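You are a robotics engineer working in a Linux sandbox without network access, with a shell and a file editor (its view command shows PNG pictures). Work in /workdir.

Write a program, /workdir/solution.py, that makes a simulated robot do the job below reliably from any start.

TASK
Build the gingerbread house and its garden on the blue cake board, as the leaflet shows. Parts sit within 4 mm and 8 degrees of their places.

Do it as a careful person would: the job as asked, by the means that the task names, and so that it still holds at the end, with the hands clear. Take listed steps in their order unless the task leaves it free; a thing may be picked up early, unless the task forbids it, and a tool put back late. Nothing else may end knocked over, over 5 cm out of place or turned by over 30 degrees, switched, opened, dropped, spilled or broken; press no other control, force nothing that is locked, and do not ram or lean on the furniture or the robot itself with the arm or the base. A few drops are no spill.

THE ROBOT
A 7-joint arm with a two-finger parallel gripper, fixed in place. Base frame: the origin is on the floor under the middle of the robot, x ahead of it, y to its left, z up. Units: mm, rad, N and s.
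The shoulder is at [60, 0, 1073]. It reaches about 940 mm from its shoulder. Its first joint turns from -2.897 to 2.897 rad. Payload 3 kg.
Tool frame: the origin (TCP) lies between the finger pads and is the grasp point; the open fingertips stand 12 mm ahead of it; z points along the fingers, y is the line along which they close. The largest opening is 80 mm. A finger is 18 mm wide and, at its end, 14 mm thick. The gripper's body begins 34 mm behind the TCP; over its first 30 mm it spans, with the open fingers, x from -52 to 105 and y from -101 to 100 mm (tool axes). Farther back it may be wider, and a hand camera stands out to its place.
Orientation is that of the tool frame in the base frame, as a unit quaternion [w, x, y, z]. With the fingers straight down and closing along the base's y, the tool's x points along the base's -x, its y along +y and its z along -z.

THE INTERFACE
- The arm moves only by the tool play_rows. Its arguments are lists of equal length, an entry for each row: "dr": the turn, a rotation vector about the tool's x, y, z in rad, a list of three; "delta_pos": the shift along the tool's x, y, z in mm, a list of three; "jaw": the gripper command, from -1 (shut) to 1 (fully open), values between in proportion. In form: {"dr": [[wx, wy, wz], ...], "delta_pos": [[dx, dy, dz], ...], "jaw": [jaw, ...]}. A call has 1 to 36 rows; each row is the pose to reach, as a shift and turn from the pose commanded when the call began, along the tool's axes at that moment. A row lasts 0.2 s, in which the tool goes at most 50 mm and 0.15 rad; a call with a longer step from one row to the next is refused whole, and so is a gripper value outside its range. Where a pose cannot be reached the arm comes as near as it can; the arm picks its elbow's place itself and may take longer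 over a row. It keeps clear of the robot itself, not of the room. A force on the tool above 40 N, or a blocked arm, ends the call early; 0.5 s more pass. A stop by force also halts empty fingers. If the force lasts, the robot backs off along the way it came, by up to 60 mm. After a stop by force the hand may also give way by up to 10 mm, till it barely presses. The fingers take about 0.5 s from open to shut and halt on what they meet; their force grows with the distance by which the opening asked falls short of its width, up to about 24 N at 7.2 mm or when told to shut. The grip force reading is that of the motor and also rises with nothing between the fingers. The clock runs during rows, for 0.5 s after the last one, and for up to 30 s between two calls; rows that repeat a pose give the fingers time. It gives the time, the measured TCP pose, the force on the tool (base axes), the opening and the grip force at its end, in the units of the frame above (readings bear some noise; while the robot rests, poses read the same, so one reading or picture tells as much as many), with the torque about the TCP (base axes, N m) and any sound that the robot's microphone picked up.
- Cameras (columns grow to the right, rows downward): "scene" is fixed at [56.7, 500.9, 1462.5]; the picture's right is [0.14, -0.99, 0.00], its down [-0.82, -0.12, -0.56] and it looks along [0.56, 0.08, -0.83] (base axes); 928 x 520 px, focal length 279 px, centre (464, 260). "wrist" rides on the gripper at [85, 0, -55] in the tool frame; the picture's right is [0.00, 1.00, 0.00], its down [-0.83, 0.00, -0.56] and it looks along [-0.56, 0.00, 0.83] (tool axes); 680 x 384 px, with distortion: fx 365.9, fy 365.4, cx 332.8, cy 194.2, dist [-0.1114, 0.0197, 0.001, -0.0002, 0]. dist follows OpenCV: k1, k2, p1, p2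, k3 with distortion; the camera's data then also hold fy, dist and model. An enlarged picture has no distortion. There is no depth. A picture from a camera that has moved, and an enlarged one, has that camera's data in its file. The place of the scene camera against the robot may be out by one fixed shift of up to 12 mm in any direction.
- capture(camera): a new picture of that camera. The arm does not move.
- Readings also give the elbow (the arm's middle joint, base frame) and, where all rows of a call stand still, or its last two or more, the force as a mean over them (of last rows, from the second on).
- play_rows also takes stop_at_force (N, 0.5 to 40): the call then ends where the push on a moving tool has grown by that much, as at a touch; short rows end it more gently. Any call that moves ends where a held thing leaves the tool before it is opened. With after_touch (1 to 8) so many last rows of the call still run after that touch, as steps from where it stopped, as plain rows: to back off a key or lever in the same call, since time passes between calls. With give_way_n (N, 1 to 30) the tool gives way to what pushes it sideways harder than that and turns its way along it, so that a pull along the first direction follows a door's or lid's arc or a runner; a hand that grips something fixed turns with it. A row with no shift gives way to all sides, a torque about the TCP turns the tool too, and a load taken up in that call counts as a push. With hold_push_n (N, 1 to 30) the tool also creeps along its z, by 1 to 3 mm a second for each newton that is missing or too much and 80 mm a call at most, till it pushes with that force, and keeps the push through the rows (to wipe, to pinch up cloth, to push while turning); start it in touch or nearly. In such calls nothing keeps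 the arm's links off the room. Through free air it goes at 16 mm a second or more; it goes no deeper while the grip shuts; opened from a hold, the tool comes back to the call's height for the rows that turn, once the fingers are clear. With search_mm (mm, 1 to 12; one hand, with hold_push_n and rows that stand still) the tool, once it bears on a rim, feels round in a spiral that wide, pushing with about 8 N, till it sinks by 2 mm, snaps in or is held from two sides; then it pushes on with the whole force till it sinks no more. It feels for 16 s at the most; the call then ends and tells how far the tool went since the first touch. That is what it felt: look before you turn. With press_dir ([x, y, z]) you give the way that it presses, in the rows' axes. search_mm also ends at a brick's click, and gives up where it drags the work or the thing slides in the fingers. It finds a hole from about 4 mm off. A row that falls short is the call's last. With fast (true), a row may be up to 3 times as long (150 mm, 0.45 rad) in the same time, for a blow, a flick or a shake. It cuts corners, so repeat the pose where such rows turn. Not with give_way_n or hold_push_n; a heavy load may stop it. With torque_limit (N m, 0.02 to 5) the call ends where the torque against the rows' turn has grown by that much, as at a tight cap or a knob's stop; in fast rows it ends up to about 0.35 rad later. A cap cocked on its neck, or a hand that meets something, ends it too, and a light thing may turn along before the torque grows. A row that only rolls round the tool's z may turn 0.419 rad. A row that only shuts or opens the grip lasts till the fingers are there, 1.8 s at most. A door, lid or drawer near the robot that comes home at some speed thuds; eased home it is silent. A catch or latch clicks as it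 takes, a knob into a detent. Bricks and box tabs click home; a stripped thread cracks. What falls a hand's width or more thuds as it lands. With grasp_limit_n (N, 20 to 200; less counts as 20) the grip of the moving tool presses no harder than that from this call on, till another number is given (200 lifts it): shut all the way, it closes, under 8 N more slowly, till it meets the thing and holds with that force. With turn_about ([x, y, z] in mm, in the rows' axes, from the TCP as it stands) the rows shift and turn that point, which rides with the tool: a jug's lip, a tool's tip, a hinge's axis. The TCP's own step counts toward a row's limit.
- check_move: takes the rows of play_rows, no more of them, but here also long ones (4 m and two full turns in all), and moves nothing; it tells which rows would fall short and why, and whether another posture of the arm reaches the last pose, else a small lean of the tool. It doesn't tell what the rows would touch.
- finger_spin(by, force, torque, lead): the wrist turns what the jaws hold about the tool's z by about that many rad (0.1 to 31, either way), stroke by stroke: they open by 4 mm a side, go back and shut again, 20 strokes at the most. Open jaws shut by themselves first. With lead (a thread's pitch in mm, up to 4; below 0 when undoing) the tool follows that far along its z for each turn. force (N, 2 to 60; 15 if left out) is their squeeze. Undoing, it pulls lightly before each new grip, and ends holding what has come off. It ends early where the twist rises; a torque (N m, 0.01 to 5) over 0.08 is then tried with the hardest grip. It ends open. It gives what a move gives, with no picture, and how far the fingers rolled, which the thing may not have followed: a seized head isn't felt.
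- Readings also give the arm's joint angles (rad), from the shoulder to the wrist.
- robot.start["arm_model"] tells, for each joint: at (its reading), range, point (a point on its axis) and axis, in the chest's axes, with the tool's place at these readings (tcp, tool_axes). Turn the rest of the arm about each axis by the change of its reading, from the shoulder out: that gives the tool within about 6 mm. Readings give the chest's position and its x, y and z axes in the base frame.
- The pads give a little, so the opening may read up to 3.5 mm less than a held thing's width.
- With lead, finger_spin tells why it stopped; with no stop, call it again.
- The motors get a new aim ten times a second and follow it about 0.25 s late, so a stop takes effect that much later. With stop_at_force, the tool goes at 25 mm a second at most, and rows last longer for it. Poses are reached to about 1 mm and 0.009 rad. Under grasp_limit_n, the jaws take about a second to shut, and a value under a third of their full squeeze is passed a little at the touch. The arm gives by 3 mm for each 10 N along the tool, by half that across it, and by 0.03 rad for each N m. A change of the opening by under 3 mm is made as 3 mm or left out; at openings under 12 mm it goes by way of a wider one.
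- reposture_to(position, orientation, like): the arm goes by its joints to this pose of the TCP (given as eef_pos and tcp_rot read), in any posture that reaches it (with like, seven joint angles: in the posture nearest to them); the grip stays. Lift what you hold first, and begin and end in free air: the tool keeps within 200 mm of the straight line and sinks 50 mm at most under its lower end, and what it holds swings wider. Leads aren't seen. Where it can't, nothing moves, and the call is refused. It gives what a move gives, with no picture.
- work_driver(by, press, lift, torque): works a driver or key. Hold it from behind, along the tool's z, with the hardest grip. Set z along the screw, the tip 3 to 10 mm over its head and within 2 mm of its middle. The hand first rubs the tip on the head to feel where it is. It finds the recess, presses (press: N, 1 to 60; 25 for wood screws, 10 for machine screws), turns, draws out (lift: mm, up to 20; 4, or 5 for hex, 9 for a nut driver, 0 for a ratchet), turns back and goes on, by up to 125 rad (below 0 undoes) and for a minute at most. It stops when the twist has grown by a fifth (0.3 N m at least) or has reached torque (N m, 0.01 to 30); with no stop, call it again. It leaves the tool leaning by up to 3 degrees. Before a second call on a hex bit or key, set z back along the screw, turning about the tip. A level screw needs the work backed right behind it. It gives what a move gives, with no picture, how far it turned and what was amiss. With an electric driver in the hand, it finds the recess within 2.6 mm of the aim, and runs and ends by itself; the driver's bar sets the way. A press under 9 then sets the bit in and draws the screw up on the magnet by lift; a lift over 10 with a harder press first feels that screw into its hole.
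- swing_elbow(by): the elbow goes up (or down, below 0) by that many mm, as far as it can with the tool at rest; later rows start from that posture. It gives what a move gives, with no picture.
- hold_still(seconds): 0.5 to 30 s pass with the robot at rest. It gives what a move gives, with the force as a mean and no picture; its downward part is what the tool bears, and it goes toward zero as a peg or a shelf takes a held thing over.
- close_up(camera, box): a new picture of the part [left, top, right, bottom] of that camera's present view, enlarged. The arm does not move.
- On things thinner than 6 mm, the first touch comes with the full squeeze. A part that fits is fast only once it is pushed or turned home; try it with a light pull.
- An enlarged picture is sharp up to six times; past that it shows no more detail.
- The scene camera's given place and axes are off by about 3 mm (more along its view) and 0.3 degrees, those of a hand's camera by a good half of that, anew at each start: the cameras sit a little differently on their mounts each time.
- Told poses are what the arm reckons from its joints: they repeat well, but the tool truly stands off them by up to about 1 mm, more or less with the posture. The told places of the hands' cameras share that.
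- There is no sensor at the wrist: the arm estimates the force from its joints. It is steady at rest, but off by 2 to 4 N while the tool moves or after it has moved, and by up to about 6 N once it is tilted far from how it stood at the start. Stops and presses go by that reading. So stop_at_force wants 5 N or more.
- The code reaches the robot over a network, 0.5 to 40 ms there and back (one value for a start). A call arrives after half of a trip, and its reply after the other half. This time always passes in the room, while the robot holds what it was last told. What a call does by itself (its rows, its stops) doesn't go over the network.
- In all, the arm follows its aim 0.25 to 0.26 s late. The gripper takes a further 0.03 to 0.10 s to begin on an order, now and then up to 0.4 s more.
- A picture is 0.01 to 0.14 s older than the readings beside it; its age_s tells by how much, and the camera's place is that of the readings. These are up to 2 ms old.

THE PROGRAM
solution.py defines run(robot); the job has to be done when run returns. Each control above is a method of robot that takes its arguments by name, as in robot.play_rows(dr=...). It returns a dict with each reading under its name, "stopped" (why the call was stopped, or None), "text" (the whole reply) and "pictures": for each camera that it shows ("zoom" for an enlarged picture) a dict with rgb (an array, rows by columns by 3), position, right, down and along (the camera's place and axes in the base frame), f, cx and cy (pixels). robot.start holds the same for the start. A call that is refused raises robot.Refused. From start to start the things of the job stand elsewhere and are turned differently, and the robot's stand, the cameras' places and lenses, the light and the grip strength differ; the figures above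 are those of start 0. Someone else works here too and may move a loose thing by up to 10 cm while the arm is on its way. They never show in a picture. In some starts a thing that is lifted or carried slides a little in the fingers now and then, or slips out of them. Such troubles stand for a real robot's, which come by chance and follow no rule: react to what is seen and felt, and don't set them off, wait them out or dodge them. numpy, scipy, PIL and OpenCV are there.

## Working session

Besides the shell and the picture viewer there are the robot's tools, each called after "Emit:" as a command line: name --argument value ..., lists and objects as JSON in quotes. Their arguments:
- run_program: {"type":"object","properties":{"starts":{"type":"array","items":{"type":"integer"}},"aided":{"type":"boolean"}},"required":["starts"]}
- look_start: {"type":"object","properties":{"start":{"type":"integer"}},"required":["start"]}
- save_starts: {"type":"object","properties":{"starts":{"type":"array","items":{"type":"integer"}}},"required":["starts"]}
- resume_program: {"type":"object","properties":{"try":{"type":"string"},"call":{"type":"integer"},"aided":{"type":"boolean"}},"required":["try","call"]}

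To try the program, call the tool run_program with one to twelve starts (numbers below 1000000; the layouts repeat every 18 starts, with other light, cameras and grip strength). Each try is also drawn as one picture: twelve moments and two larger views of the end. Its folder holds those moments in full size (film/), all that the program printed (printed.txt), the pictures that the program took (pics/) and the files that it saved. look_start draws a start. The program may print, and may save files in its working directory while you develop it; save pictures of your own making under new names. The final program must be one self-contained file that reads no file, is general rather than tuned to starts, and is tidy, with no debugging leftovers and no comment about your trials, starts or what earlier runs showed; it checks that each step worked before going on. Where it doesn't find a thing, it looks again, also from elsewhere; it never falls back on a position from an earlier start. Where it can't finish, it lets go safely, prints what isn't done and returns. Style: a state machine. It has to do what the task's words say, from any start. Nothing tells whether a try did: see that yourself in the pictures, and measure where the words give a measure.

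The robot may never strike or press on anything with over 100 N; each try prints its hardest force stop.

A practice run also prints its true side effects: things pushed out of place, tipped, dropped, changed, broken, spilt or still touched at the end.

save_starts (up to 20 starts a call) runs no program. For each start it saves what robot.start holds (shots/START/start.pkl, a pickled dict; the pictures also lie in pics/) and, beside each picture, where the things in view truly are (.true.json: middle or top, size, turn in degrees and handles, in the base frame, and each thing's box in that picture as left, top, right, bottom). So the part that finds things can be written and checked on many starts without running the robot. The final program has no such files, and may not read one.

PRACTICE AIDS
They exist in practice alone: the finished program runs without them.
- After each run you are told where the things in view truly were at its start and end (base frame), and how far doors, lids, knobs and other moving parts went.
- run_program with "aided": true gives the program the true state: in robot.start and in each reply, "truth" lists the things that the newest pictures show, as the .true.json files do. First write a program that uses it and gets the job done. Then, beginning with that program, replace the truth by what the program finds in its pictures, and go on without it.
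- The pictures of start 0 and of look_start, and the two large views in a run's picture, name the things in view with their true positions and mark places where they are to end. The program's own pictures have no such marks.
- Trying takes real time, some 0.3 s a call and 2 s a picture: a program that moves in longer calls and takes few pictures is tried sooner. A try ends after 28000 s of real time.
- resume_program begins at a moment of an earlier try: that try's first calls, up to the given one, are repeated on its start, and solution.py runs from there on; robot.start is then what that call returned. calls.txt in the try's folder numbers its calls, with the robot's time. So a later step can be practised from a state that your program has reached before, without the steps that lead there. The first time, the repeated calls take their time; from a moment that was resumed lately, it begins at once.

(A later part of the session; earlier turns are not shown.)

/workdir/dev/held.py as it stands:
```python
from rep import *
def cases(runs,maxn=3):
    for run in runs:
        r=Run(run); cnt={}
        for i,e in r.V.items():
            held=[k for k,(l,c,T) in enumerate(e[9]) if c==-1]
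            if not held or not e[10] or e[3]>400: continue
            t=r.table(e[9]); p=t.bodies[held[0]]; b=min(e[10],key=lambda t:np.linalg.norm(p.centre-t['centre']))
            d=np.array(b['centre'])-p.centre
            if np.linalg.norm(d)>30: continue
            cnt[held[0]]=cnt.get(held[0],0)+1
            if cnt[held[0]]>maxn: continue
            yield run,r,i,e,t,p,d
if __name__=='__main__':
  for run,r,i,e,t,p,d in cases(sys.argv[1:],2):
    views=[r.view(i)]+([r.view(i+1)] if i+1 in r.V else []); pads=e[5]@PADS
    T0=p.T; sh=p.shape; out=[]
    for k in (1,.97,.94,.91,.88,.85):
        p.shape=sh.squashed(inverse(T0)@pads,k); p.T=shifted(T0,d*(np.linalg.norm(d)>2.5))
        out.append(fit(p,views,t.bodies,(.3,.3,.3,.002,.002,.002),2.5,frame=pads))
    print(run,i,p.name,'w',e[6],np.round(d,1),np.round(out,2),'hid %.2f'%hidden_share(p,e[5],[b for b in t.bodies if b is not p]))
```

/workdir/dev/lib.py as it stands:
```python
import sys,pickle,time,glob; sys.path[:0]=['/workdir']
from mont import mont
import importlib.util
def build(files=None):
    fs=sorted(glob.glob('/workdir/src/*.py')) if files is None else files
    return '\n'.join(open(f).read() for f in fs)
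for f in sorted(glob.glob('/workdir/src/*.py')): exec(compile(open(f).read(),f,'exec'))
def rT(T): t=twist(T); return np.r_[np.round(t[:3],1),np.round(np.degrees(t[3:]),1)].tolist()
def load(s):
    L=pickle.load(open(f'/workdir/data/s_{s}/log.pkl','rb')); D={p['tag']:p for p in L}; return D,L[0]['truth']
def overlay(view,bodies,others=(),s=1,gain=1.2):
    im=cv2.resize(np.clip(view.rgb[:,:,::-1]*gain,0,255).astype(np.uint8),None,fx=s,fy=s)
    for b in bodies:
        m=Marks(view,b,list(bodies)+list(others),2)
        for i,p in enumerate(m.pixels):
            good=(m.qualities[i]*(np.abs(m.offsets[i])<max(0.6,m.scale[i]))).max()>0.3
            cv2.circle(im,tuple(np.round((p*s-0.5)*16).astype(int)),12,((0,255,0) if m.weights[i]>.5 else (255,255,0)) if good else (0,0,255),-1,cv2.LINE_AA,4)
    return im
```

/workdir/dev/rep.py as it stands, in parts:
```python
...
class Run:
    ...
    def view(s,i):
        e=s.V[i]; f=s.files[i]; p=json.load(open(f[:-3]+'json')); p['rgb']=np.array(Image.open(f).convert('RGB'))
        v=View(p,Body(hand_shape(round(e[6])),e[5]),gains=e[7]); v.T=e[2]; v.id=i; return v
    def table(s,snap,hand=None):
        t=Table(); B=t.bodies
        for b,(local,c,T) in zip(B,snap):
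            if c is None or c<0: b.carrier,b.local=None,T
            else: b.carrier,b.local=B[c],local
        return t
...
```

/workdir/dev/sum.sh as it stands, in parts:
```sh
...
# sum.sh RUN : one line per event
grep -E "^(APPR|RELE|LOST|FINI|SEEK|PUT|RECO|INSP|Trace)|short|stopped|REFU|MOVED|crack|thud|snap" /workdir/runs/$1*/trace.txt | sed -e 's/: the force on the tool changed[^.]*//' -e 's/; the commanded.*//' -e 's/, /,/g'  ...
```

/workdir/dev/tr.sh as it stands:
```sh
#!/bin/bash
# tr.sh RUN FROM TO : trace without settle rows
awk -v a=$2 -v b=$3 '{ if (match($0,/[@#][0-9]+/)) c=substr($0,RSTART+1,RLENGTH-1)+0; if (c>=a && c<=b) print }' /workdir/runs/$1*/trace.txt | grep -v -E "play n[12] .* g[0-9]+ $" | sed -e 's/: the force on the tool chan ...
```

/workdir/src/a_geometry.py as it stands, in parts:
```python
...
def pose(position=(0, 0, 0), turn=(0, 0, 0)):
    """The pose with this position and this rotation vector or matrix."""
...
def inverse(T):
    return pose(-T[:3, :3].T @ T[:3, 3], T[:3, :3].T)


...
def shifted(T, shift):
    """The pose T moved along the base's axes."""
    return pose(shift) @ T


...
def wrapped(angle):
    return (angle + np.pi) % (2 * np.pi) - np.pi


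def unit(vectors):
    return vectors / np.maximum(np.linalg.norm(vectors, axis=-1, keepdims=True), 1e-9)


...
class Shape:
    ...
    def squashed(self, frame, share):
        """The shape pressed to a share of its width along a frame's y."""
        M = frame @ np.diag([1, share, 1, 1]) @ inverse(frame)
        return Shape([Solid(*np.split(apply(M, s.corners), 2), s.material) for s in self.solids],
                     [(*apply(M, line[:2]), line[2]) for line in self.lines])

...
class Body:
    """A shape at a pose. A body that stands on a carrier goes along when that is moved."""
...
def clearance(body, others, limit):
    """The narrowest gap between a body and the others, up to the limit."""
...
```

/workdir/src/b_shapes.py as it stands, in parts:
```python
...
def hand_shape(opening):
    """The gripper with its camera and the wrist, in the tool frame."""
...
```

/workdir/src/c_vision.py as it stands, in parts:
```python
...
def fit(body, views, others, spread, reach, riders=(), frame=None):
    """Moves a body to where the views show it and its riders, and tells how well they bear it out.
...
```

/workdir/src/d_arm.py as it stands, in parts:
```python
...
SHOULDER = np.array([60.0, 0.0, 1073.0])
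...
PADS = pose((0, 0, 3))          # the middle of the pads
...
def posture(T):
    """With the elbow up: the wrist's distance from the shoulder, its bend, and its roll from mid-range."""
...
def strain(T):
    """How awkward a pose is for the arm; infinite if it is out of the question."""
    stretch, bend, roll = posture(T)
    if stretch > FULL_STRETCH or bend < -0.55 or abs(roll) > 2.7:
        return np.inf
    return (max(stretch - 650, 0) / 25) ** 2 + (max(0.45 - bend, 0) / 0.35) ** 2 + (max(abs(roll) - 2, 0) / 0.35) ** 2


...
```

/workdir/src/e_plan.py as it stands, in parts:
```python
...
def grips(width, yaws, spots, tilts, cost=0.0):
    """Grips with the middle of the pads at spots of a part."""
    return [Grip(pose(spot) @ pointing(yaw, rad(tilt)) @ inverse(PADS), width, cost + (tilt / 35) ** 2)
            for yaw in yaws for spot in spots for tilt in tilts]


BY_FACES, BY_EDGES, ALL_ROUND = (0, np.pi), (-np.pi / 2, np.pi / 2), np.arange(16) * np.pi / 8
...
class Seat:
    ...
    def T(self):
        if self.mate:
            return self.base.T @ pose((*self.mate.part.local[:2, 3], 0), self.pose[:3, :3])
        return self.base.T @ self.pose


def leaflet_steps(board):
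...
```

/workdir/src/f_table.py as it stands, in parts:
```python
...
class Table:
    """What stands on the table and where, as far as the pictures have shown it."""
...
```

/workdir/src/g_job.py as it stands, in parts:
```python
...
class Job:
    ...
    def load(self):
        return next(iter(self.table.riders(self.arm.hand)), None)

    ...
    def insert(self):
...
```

View /workdir/m.png

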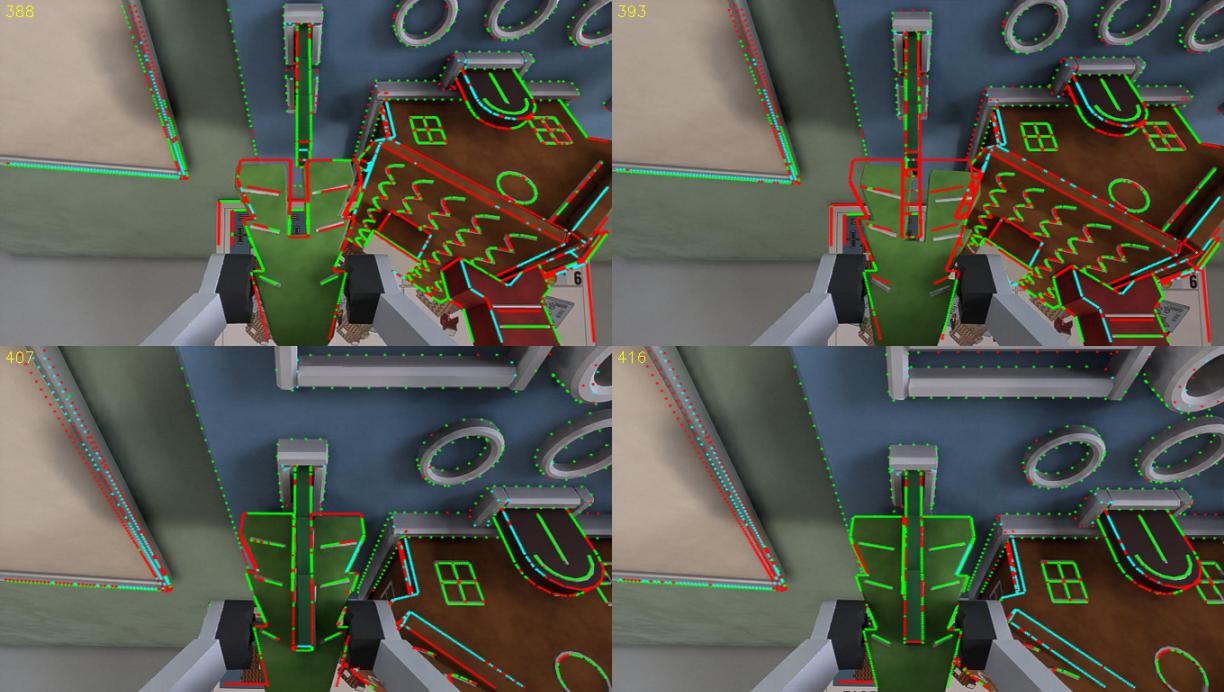

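```bash
cat > /workdir/dev/grips.py <<'E'
from rep import *
D={}
for run in sys.argv[1:]:
  for d in sorted(glob.glob(f'/workdir/runs/{run}*')):
    r=Run(d); P=Table().parts
    for e in r.S:
        if e[1]=='lift':
            c=r.C[e[2]]; asked=(c[3]['jaw'][-1]+1)*40; pl=e[3]['plan']
            D.setdefault((P[pl['part']].name,round(asked,1)),[]).append('%.1f/%.0f'%(c[4]['width'],c[4]['grasp_force']))
for k in sorted(D): print(k,' '.join(D[k]))
E
cd /workdir/dev; python3 grips.py 015 017 020
cat > /tmp/t5.py <<'E'
import sys; sys.path.insert(0,'/workdir/dev')
from rep import *
r=Run('020_start1'); d=r.S[-1][3]; t=r.table(d['snap']); steps=leaflet_steps(t.board)
for seat in steps[7]:
    part=[p for p in t.parts if p.name==seat.name][0]; obs=[b for b in t.bodies if b is not part]
    print(seat.name)
    for yaw in ALL_ROUND:
        row=''
        for tilt in (0,12,22,30,37,45,52,-12,-22,-30,-37,-45,-52):
            g=grips(19.5,[yaw],[(0,0,15.5)],[tilt])[0]; T=shifted(seat.T,Z*1.5)@g.pose
            c=clearance(Body(hand_shape(27),T),obs,9); row+=' %4.0f%s'%(c,'x' if strain(T)==np.inf else ' ')
        if max(float(x.strip('x')) for x in row.split())>-2: print('%4.0f'%np.degrees(yaw),row)
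E
python3 /tmp/t5.py
```

```text
('chimney', 23.2) 25.9/12 25.8/12 25.9/12
('dark tree', 1.5) 7.9/24 8.5/24
('dark tree', 31.2) 33.1/9 33.4/9 33.3/7 33.5/8
('door', 25.0) 28.9/19 29.4/13 29.2/14 28.9/19 29.2/15 29.0/20
('gable', 2.5) 6.5/17 5.7/16 5.9/19 5.9/18 5.8/15 6.3/14 6.5/17 5.3/14 5.9/18 6.3/12 5.9/14 5.9/22 6.5/18 5.3/14 6.3/12 5.8/14 6.3/14 6.5/21 5.9/17
('pale tree', 1.5) 7.4/24 5.9/24
('pale tree', 31.2) 33.1/7 33.4/7 33.1/9 33.1/6
('purple gumdrop', 17.0) 18.2/4 18.2/4
('roof', 20.5) 24.3/18
('roof', 23.5) 27.7/14 27.5/14 27.4/16 27.7/14 27.5/14
('wall', 2.5) 6.1/18 6.1/16 6.6/19 6.6/20 6.1/21 6.6/19 6.6/20 6.1/21 5.9/15 4.9/13 6.5/16 6.1/21 5.9/14 6.5/22 5.5/17
orange gumdrop
  68   -18   -16   -11    -7    -3    -1x   -1x  -18   -20   -23   -26   -26   -28x
  90    -5    -7    -0    -1    -1    -1x   -1x  -18   -20   -26   -26   -26   -26x
 112   -19   -11    -5    -1    -1    -1x   -1x  -20   -25   -25   -26   -26   -26 
 247   -18   -18   -20   -23   -26   -26   -28x  -16   -11x   -7    -3    -1x   -1x
 270    -5   -18   -20   -21   -22   -26   -26x  -10    -0    -1    -1    -1x   -1x
 292   -19x  -20x  -20   -18   -18   -21   -23   -11x   -5    -1    -1    -1x   -1x
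purple gumdrop
  68   -11    -5    -4    -4    -2    -1x   -1x  -19   -20   -24   -25   -26   -26x
  90    -9    -2    -0    -1    -1    -1x   -1x  -14   -20   -24   -26   -26   -26x
 112   -11    -4    -4    -3    -2    -1x   -1x  -19   -21   -26   -26   -26   -26 
 247   -11   -19   -21   -26   -26   -26   -26x   -4    -4    -4    -2    -1x   -1x
 270    -6   -14   -20   -24   -26   -26   -26x  -11    -6    -1    -1    -1x   -1x
 292   -11x  -19x  -20x  -24   -25   -26   -26    -4x   -4    -3    -2    -1x   -1x
yellow gumdrop
  68   -20   -12    -5    -1    -1    -1x   -1x  -20   -20   -18   -18   -21   -23x
  90    -5    -7    -0    -1    -1    -1x   -1x  -18   -20   -20   -21   -26   -26x
 112   -18   -16   -11    -7    -3    -1x   -1x  -18   -20   -22   -26   -26   -28 
 247   -20   -20   -25   -25   -26   -26   -26x  -12    -5    -1    -1    -1x   -1x
 270    -5   -18   -20   -26   -26   -26   -26x  -10x   -0    -1    -1    -1x   -1x
 292   -18x  -18x  -20x  -22x  -26x  -26x  -28x  -16x  -11    -7    -3    -1x   -1x
```

```bash
cd /workdir; dev/tr.sh 020_start1 249 278 | grep -v "fit board" | cut -c1-115 | sed 's/stopped in row/STOP/'; cd dev; python3 rep.py 020_start1 3 0.62 r256 r264 r276 r277 r307 r497
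```

```text
APPROACH @249 t360 real478 roof grip [8.3 -0.6 23.4|9.4 -9.4 89.6] open 39/39 drop 0 try 0
   #250 play n3 d[0,0,0] f[0,-0.3,0.8] w38.4 g0 
   #252 play n26 d[296.2,29.1,137.5] f[0.3,0.5,0.6] w38.4 g0 
  fit roof [253,254] 0.94 [0.3 0.6 -2.2|0.1 0 0] err[-0.9,0.1,1.2] 0 t0
  fit roof [253,254] 0.94 [0 0 1.2|0.1 0 0] err[-0.9,0.1,1.1] 0 t0
GRASP @254 t368 real485 
   #255 play n3 d[9.1,-0.2,45.8] f[1.1,-0.6,2.3] w38.4 g0 
  fit roof [253,254,256] 0.92 [0.1 -0.3 0.6|-0.2 0 0] err[-1.1,-0.1,1.7] 0 t0
  fit roof [253,254,256] 0.92 [0 0.1 1.7|-0.1 0 0] err[-1.0,-0.1,1.6] 0 t0
   #257 play n9 d[5.4,0,24.9] f[0.6,-1.4,2.8] w38.4 g0 
   #258 play n3 d[0,0,0] f[0.4,-1.5,2.8] w24.3 g18 
LIFT @258 t375 real492 
   #259 play n6 d[-3.4,0,-15.6] f[-0.2,1.3,1.3] w24.3 g18 
CARRY @260 t378 real495 
   #262 play n27 d[-19.5,210.2,-149.4] f[0,0,0.4] w24.3 g18 
   #263 play n27 d[-252.3,35.7,1.4] f[-0.3,2.1,-1.2] w24.3 g18 
  held roof [264] as 0.32 best 0.61 MOVED [-3.2 0.2 3.5|0 -4.7 0.2]  err[-2.0,-3.0,-1.7] -0 t38
INSERT @264 t390 real514 
   #265 play n5 d[4.0,-2.7,18.3] f[0.7,-1.0,1.5] w24.3 g18 
  held roof [266] as 0.63 best 0.65   err[-2.2,-3.0,-1.2] -0 t38
   #268 play n3 d[3.3,-3.2,-1.1] f[-0.5,-0.1,0] w24.3 g18 
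   #271 play n11 d[2.0,-2.2,14.9] f[-0.6,1.6,3.5] w24.3 g18 
RELEASE @271 t402 real531 roof off [0.4 0 -1.1|0 -0.2 0.3]
   #272 play n3 d[0,0,0] f[-0.7,0.5,1.6] w39.1 g0 
   #273 play n8 d[-3.8,4.4,-29.2] f[1.0,0.3,-1.2] w39.1 g0 
CHECK @273 t405 real535 roof off [0 0 0|0 0 0]
   #275 play n21 d[20.3,113.5,-48.3] f[0.2,1.9,0.9] w39.1 g0 
  fit roof [276,277] 0.61 [-7.2 -3.8 0.5|0.3 2.1 1.5] err[6.8,-5.7,6.5] 2 t38
  fit roof [276,277] 0.19 [0 1.7 0.2|0.1 -0.1 0.4] err[-0.7,-6.2,2.3] 0 t38
CHOOSE @277 t410 real541 
APPROACH @278 t410 real542 chimney grip [0 0 35.0|0 0 0] open 40/40 drop 0 try 0
```

View /workdir/m.png

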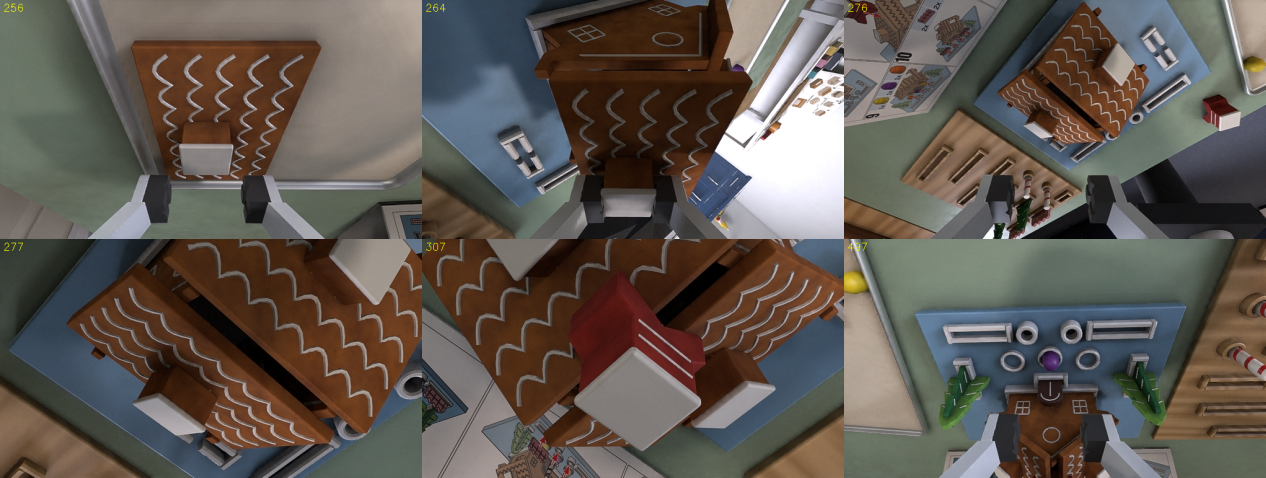

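```bash
cat > /tmp/t6.py <<'E'
import sys; sys.path.insert(0,'/workdir/dev')
from held import *
ks=(1.03,1,.98,.96,.94,.92,.9,.87,.84)
print(ks)
for run,r,i,e,t,p,d in cases(sys.argv[1:],1):
    if p.name in('gable','wall','door'): continue
    views=[r.view(i)]+([r.view(i+1)] if i+1 in r.V else []); pads=e[5]@PADS
    T0=p.T; sh=p.shape; out=[]; mv=[]
    for k in ks:
        p.shape=sh.squashed(inverse(T0)@pads,k); p.T=T0
        out.append(fit(p,views,t.bodies,(.5,.3,.5,.01,.015,.005),3,frame=pads)); mv.append(rT(inverse(pads)@p.T@inverse(T0)@pads))
    print(run[-8:],i,p.name[:6],'w',e[6],np.round(out,2),mv[np.argmax(out)])
E
cd /workdir/dev; python3 /tmp/t6.py 020_start1 020_start3
```

```text
(1.03, 1, 0.98, 0.96, 0.94, 0.92, 0.9, 0.87, 0.84)
0_start1 233 roof w 27.4 [0.36 0.44 0.63 0.82 0.91 0.9  0.83 0.55 0.46] [-0.4, -0.2, 0.7, 0.0, -0.2, 0.1]
0_start1 264 roof w 24.3 [0.22 0.28 0.33 0.42 0.58 0.69 0.75 0.83 0.82] [0.4, 0.2, 0.6, -0.1, -0.5, 0.2]
0_start1 323 dark t w 33.1 [0.66 0.68 0.67 0.65 0.59 0.51 0.47 0.44 0.42] [-0.3, -0.4, -0.3, 0.1, 0.0, 0.1]
0_start1 356 dark t w 33.4 [0.8  0.84 0.82 0.81 0.73 0.67 0.65 0.62 0.58] [-0.4, -0.5, 0.3, -0.1, 0.4, 0.2]
0_start1 386 pale t w 33.1 [0.87 0.93 0.92 0.87 0.8  0.71 0.68 0.51 0.51] [-0.3, -0.0, 0.6, 2.9, -1.9, -0.5]
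0_start1 443 pale t w 33.1 [0.87 0.92 0.91 0.9  0.84 0.79 0.72 0.6  0.54] [-1.0, 0.3, 0.3, 0.0, -2.1, -0.1]
0_start3 228 roof w 27.7 [0.38 0.5  0.79 0.9  0.9  0.83 0.73 0.46 0.4 ] [-0.0, 0.3, 0.0, 0.0, -0.2, 0.2]
0_start3 267 roof w 27.5 [0.49 0.77 0.88 0.94 0.94 0.92 0.84 0.61 0.44] [-0.6, 0.2, 1.1, 0.3, -0.4, -0.1]
0_start3 328 dark t w 33.1 [0.67 0.71 0.71 0.67 0.62 0.51 0.48 0.44 0.41] [-0.3, 0.0, -0.5, 0.4, 0.4, 0.1]
0_start3 355 dark t w 33.5 [0.73 0.75 0.75 0.74 0.69 0.57 0.58 0.56 0.54] [0.5, -0.1, -1.0, 0.0, 0.3, 0.1]
0_start3 387 pale t w 33.1 [0.91 0.93 0.93 0.89 0.82 0.69 0.58 0.54 0.53] [-0.6, 0.2, 0.1, 0.4, -0.5, -0.0]
0_start3 435 pale t w 33.1 [0.91 0.93 0.92 0.9  0.83 0.73 0.6  0.55 0.53] [-0.5, 0.2, -0.1, 0.3, -0.4, -0.1]
```

```bash
cat > /tmp/t7.py <<'E'
import sys; sys.path.insert(0,'/workdir/dev')
from rep import *
r=Run('020_start5')
for i in (153,157,160,163,168,171,172,180,182):
    if i in r.C and 'eef_pos' in r.C[i][4]:
        p=r.C[i][4]; T=pose(p['eef_pos'],Rotation.from_quat(np.roll(p['tcp_rot'],-1)).as_matrix()); print(i,r.C[i][2],np.round(p['joint angles'],2),np.round(posture(T),2),np.round(T[:3,2],2))
print(r.C[183][4]['text'][:400]); print(np.round(r.C[183][3]['dr'],2)); print(np.round(r.C[183][3]['delta_pos'],0))
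E
cd /workdir/dev; python3 /tmp/t7.py; grep APPR ../runs/020_start5/trace.txt | tail -1
```

```text
160 play_rows [ 1.32  0.2  -0.21  2.4   0.2   0.92  0.17] [409.81   0.91   0.99] [-0.27 -0.26 -0.93]
163 play_rows [ 1.37  0.3  -0.25  2.4   0.26  0.84  0.12] [412.08   0.83   0.97] [-0.27 -0.26 -0.93]
168 play_rows [ 1.35  0.34 -0.22  2.39  0.28  0.8   0.1 ] [413.19   0.78   0.97] [-0.27 -0.26 -0.93]
171 play_rows [ 0.99  0.25 -0.11  2.51  0.12  0.4  -1.64] [379.24   0.39  -0.79] [-0.02  0.   -1.  ]
172 play_rows [ 0.27  0.42  0.29  2.47 -0.26 -0.08 -3.25] [ 3.9013e+02 -1.3000e-01 -2.1100e+00] [ 0.23  0.29 -0.93]
180 play_rows [ 0.37  0.51  0.18  2.44 -0.28 -0.18 -3.24] [ 3.9693e+02 -2.1000e-01 -2.2800e+00] [ 0.24  0.29 -0.93]
182 play_rows [ 0.27  0.41  0.28  2.48 -0.3  -0.09 -3.22] [ 3.8726e+02 -1.4000e-01 -2.1500e+00] [ 0.24  0.29 -0.93]
would fall short: row 3, 4, 5, 6 (row 3: joint 7 at its end (1 is at the shoulder); short by 4.0 mm and 0.209 rad; another posture of the arm reaches the last pose)
[[-0.    0.   -0.  ]
 [ 0.03 -0.09 -0.66]
 [ 0.13 -0.16 -1.32]
 [ 0.29 -0.18 -1.97]
 [ 0.51 -0.12 -2.6 ]
 [ 0.51 -0.12 -2.6 ]]
[[ 22.   0. -55.]
 [ 17.  -5. -64.]
 [ 11. -10. -74.]
 [  6. -16. -83.]
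 [  0. -21. -92.]
 [  0. -21. -92.]]
APPROACH @157 t235 real328 door grip [0.0 5.1 35.8|-17.3 17.3 88.8] open 44/44 drop 0.0 try 0
```

```bash
cat > /tmp/t8.py <<'E'
import sys; sys.path.insert(0,'/workdir/dev')
from rep import *
D=[]
for d in sorted(glob.glob('/workdir/runs/0[12][057]_*')):
    try: r=Run(d)
    except Exception as e: continue
    for c in r.C.values():
        p=c[4]
        if c[2]=='play_rows': D.append((pose(p['eef_pos'],Rotation.from_quat(np.roll(p['tcp_rot'],-1)).as_matrix()),p['joint angles']))
print(len(D)); st=pickle.load(open(glob.glob('/workdir/shots/*/start.pkl')[0],'rb')); print([j['range'] for j in st['arm_model']['joints']] if 'joints' in st['arm_model'] else st['arm_model'])
def post(T,reg,off=0.21):
    x, z = T[:3, 0], T[:3, 2]
    line = T[:3, 3] - 207 * z - SHOULDER
    line -= 88 * unit(line - (line @ z) * z)
    stretch = np.linalg.norm(line)
    at_wrist = np.arccos(np.clip((393 ** 2 + stretch ** 2 - 327 ** 2) / (2 * 393 * stretch), -1, 1))
    pitch = np.arcsin(line[2] / stretch) - at_wrist - off
    forearm = unit(line * [1, 1, 0]) * np.cos(pitch) + Z * np.sin(pitch)
    level, hinge = unit(np.cross(Z, line)), np.cross(forearm, z)
    side = np.sign(hinge @ level)
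    hinge = side * hinge + reg * level
    return side * np.arccos(forearm @ z), wrapped(0.75 * np.pi + np.arctan2(z @ np.cross(hinge, x), hinge @ x))
for reg in (0.1,0.3,0.6,1,2,100):
    P=np.array([post(T,reg) for T,q in D]); q=np.array([q for T,q in D]); e=wrapped(P[:,1]-q[:,6]-np.pi/4); lo=P[:,0]<0.4
    print(reg,np.round([e[~lo].std(),np.abs(e[~lo]).max(),e[lo].std(),np.abs(e[lo]).max()],2),lo.sum())
print(np.round(q.min(0),2),np.round(q.max(0),2))
E
cd /workdir/dev; python3 /tmp/t8.py
```

```text
1569
{'at': [1.39277, -0.04136, 0.13945, 2.30418, 0.00838, 0.87947, 1.52769], 'range': [[-2.86234, 2.86234], [-1.72788, 1.72788], [-2.86234, 2.86234], [0.10472, 3.03687], [-2.86234, 2.86234], [-0.57596, 3.12414], [-3.64774, 2.07694]], 'point': [[60.0, 0.0, 0.0], [60.0, 0.0, 0.0], [57.7, -12.9, 315.7], [60.8, 69.5, 319.1], [75.3, 417.4, 137.5], [75.3, 417.4, 137.5], [79.1, 505.3, 30.4]], 'axis': [[0.0, 0.0, 1.0], [-0.9842, 0.1771, 0.0], [-0.0073, -0.0407, 0.9991], [-0.9992, 0.0386, -0.0058], [0.0334, 0.769, -0.6383], [-0.999, 0.0439, 0.0007], [-0.0007, -0.0009, -1.0]], 'slides': [False, False, False, False, False, False, False], 'tcp': [79.1, 505.2, -69.6], 'tool_axes': [[-1.0, 0.0009, 0.0007], [0.0009, 1.0, -0.0009], [-0.0007, -0.0009, -1.0]]}
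0.1 [0.13 0.54 0.8  2.39] 234
0.3 [0.12 0.54 0.72 2.28] 234
0.6 [0.13 0.54 0.69 2.2 ] 234
1 [0.13 0.54 0.67 2.15] 234
2 [0.14 0.59 0.66 2.1 ] 234
100 [0.17 0.84 0.65 2.03] 234
[-0.11 -0.53 -1.27  0.68 -0.9  -0.2  -3.25] [2.13 1.19 0.73 2.73 2.1  1.87 1.64]
```

```bash
cat > /tmp/t9.py <<'E'
import sys; sys.path.insert(0,'/workdir/dev')
from rep import *
for d in sorted(glob.glob('/workdir/runs/0[12][057]_*')):
    try: r=Run(d)
    except Exception as e: continue
    prev=None; was=False
    for i,c in r.C.items():
        p=c[4]
        if c[2] in('play_rows','swing_elbow'):
            q=p['joint angles']; bad=abs(q[4])>1.1
            T=pose(p['eef_pos'],Rotation.from_quat(np.roll(p['tcp_rot'],-1)).as_matrix())
            if bad!=was: print(d[-10:],i,c[2][:4],np.round(prev,2),'->',np.round(q,2),np.round(posture(T),2)[1:])
            was=bad; prev=q
E
cd /workdir/dev; python3 /tmp/t9.py
```

```text
017_start3 319 play [ 0.28 -0.03  0.66  2.73  1.08  0.27 -1.67] -> [ 0.17  0.39  0.46  2.26  1.73 -0.05 -1.99] [-0.29  0.95]
017_start3 329 play [ 0.17  0.4   0.47  2.26  1.78 -0.05 -2.05] -> [ 0.59  0.13 -0.17  2.32  0.03  0.68 -1.17] [ 0.68 -0.36]
020_start3 441 play [ 0.92  0.28 -0.33  2.4   1.02  0.18 -1.17] -> [ 0.85  0.35 -0.25  2.36  1.18  0.15 -1.3 ] [-0.13  1.23]
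020_start3 466 play [ 0.87  0.32 -0.27  2.38  1.12  0.16 -1.25] -> [ 1.12 -0.18 -0.68  2.47 -0.15  0.82 -0.23] [0.81 0.43]
020_start3 486 play [ 0.67  0.35 -0.32  2.42  0.82  0.47 -2.1 ] -> [ 0.76  0.41  0.11  2.33  1.88 -0.06 -1.85] [-0.25  0.81]
020_start3 498 play [ 0.8   0.42  0.06  2.33  1.92 -0.04 -1.88] -> [ 1.55  0.   -0.84  2.58 -0.01  0.56  0.33] [0.56 1.12]
```

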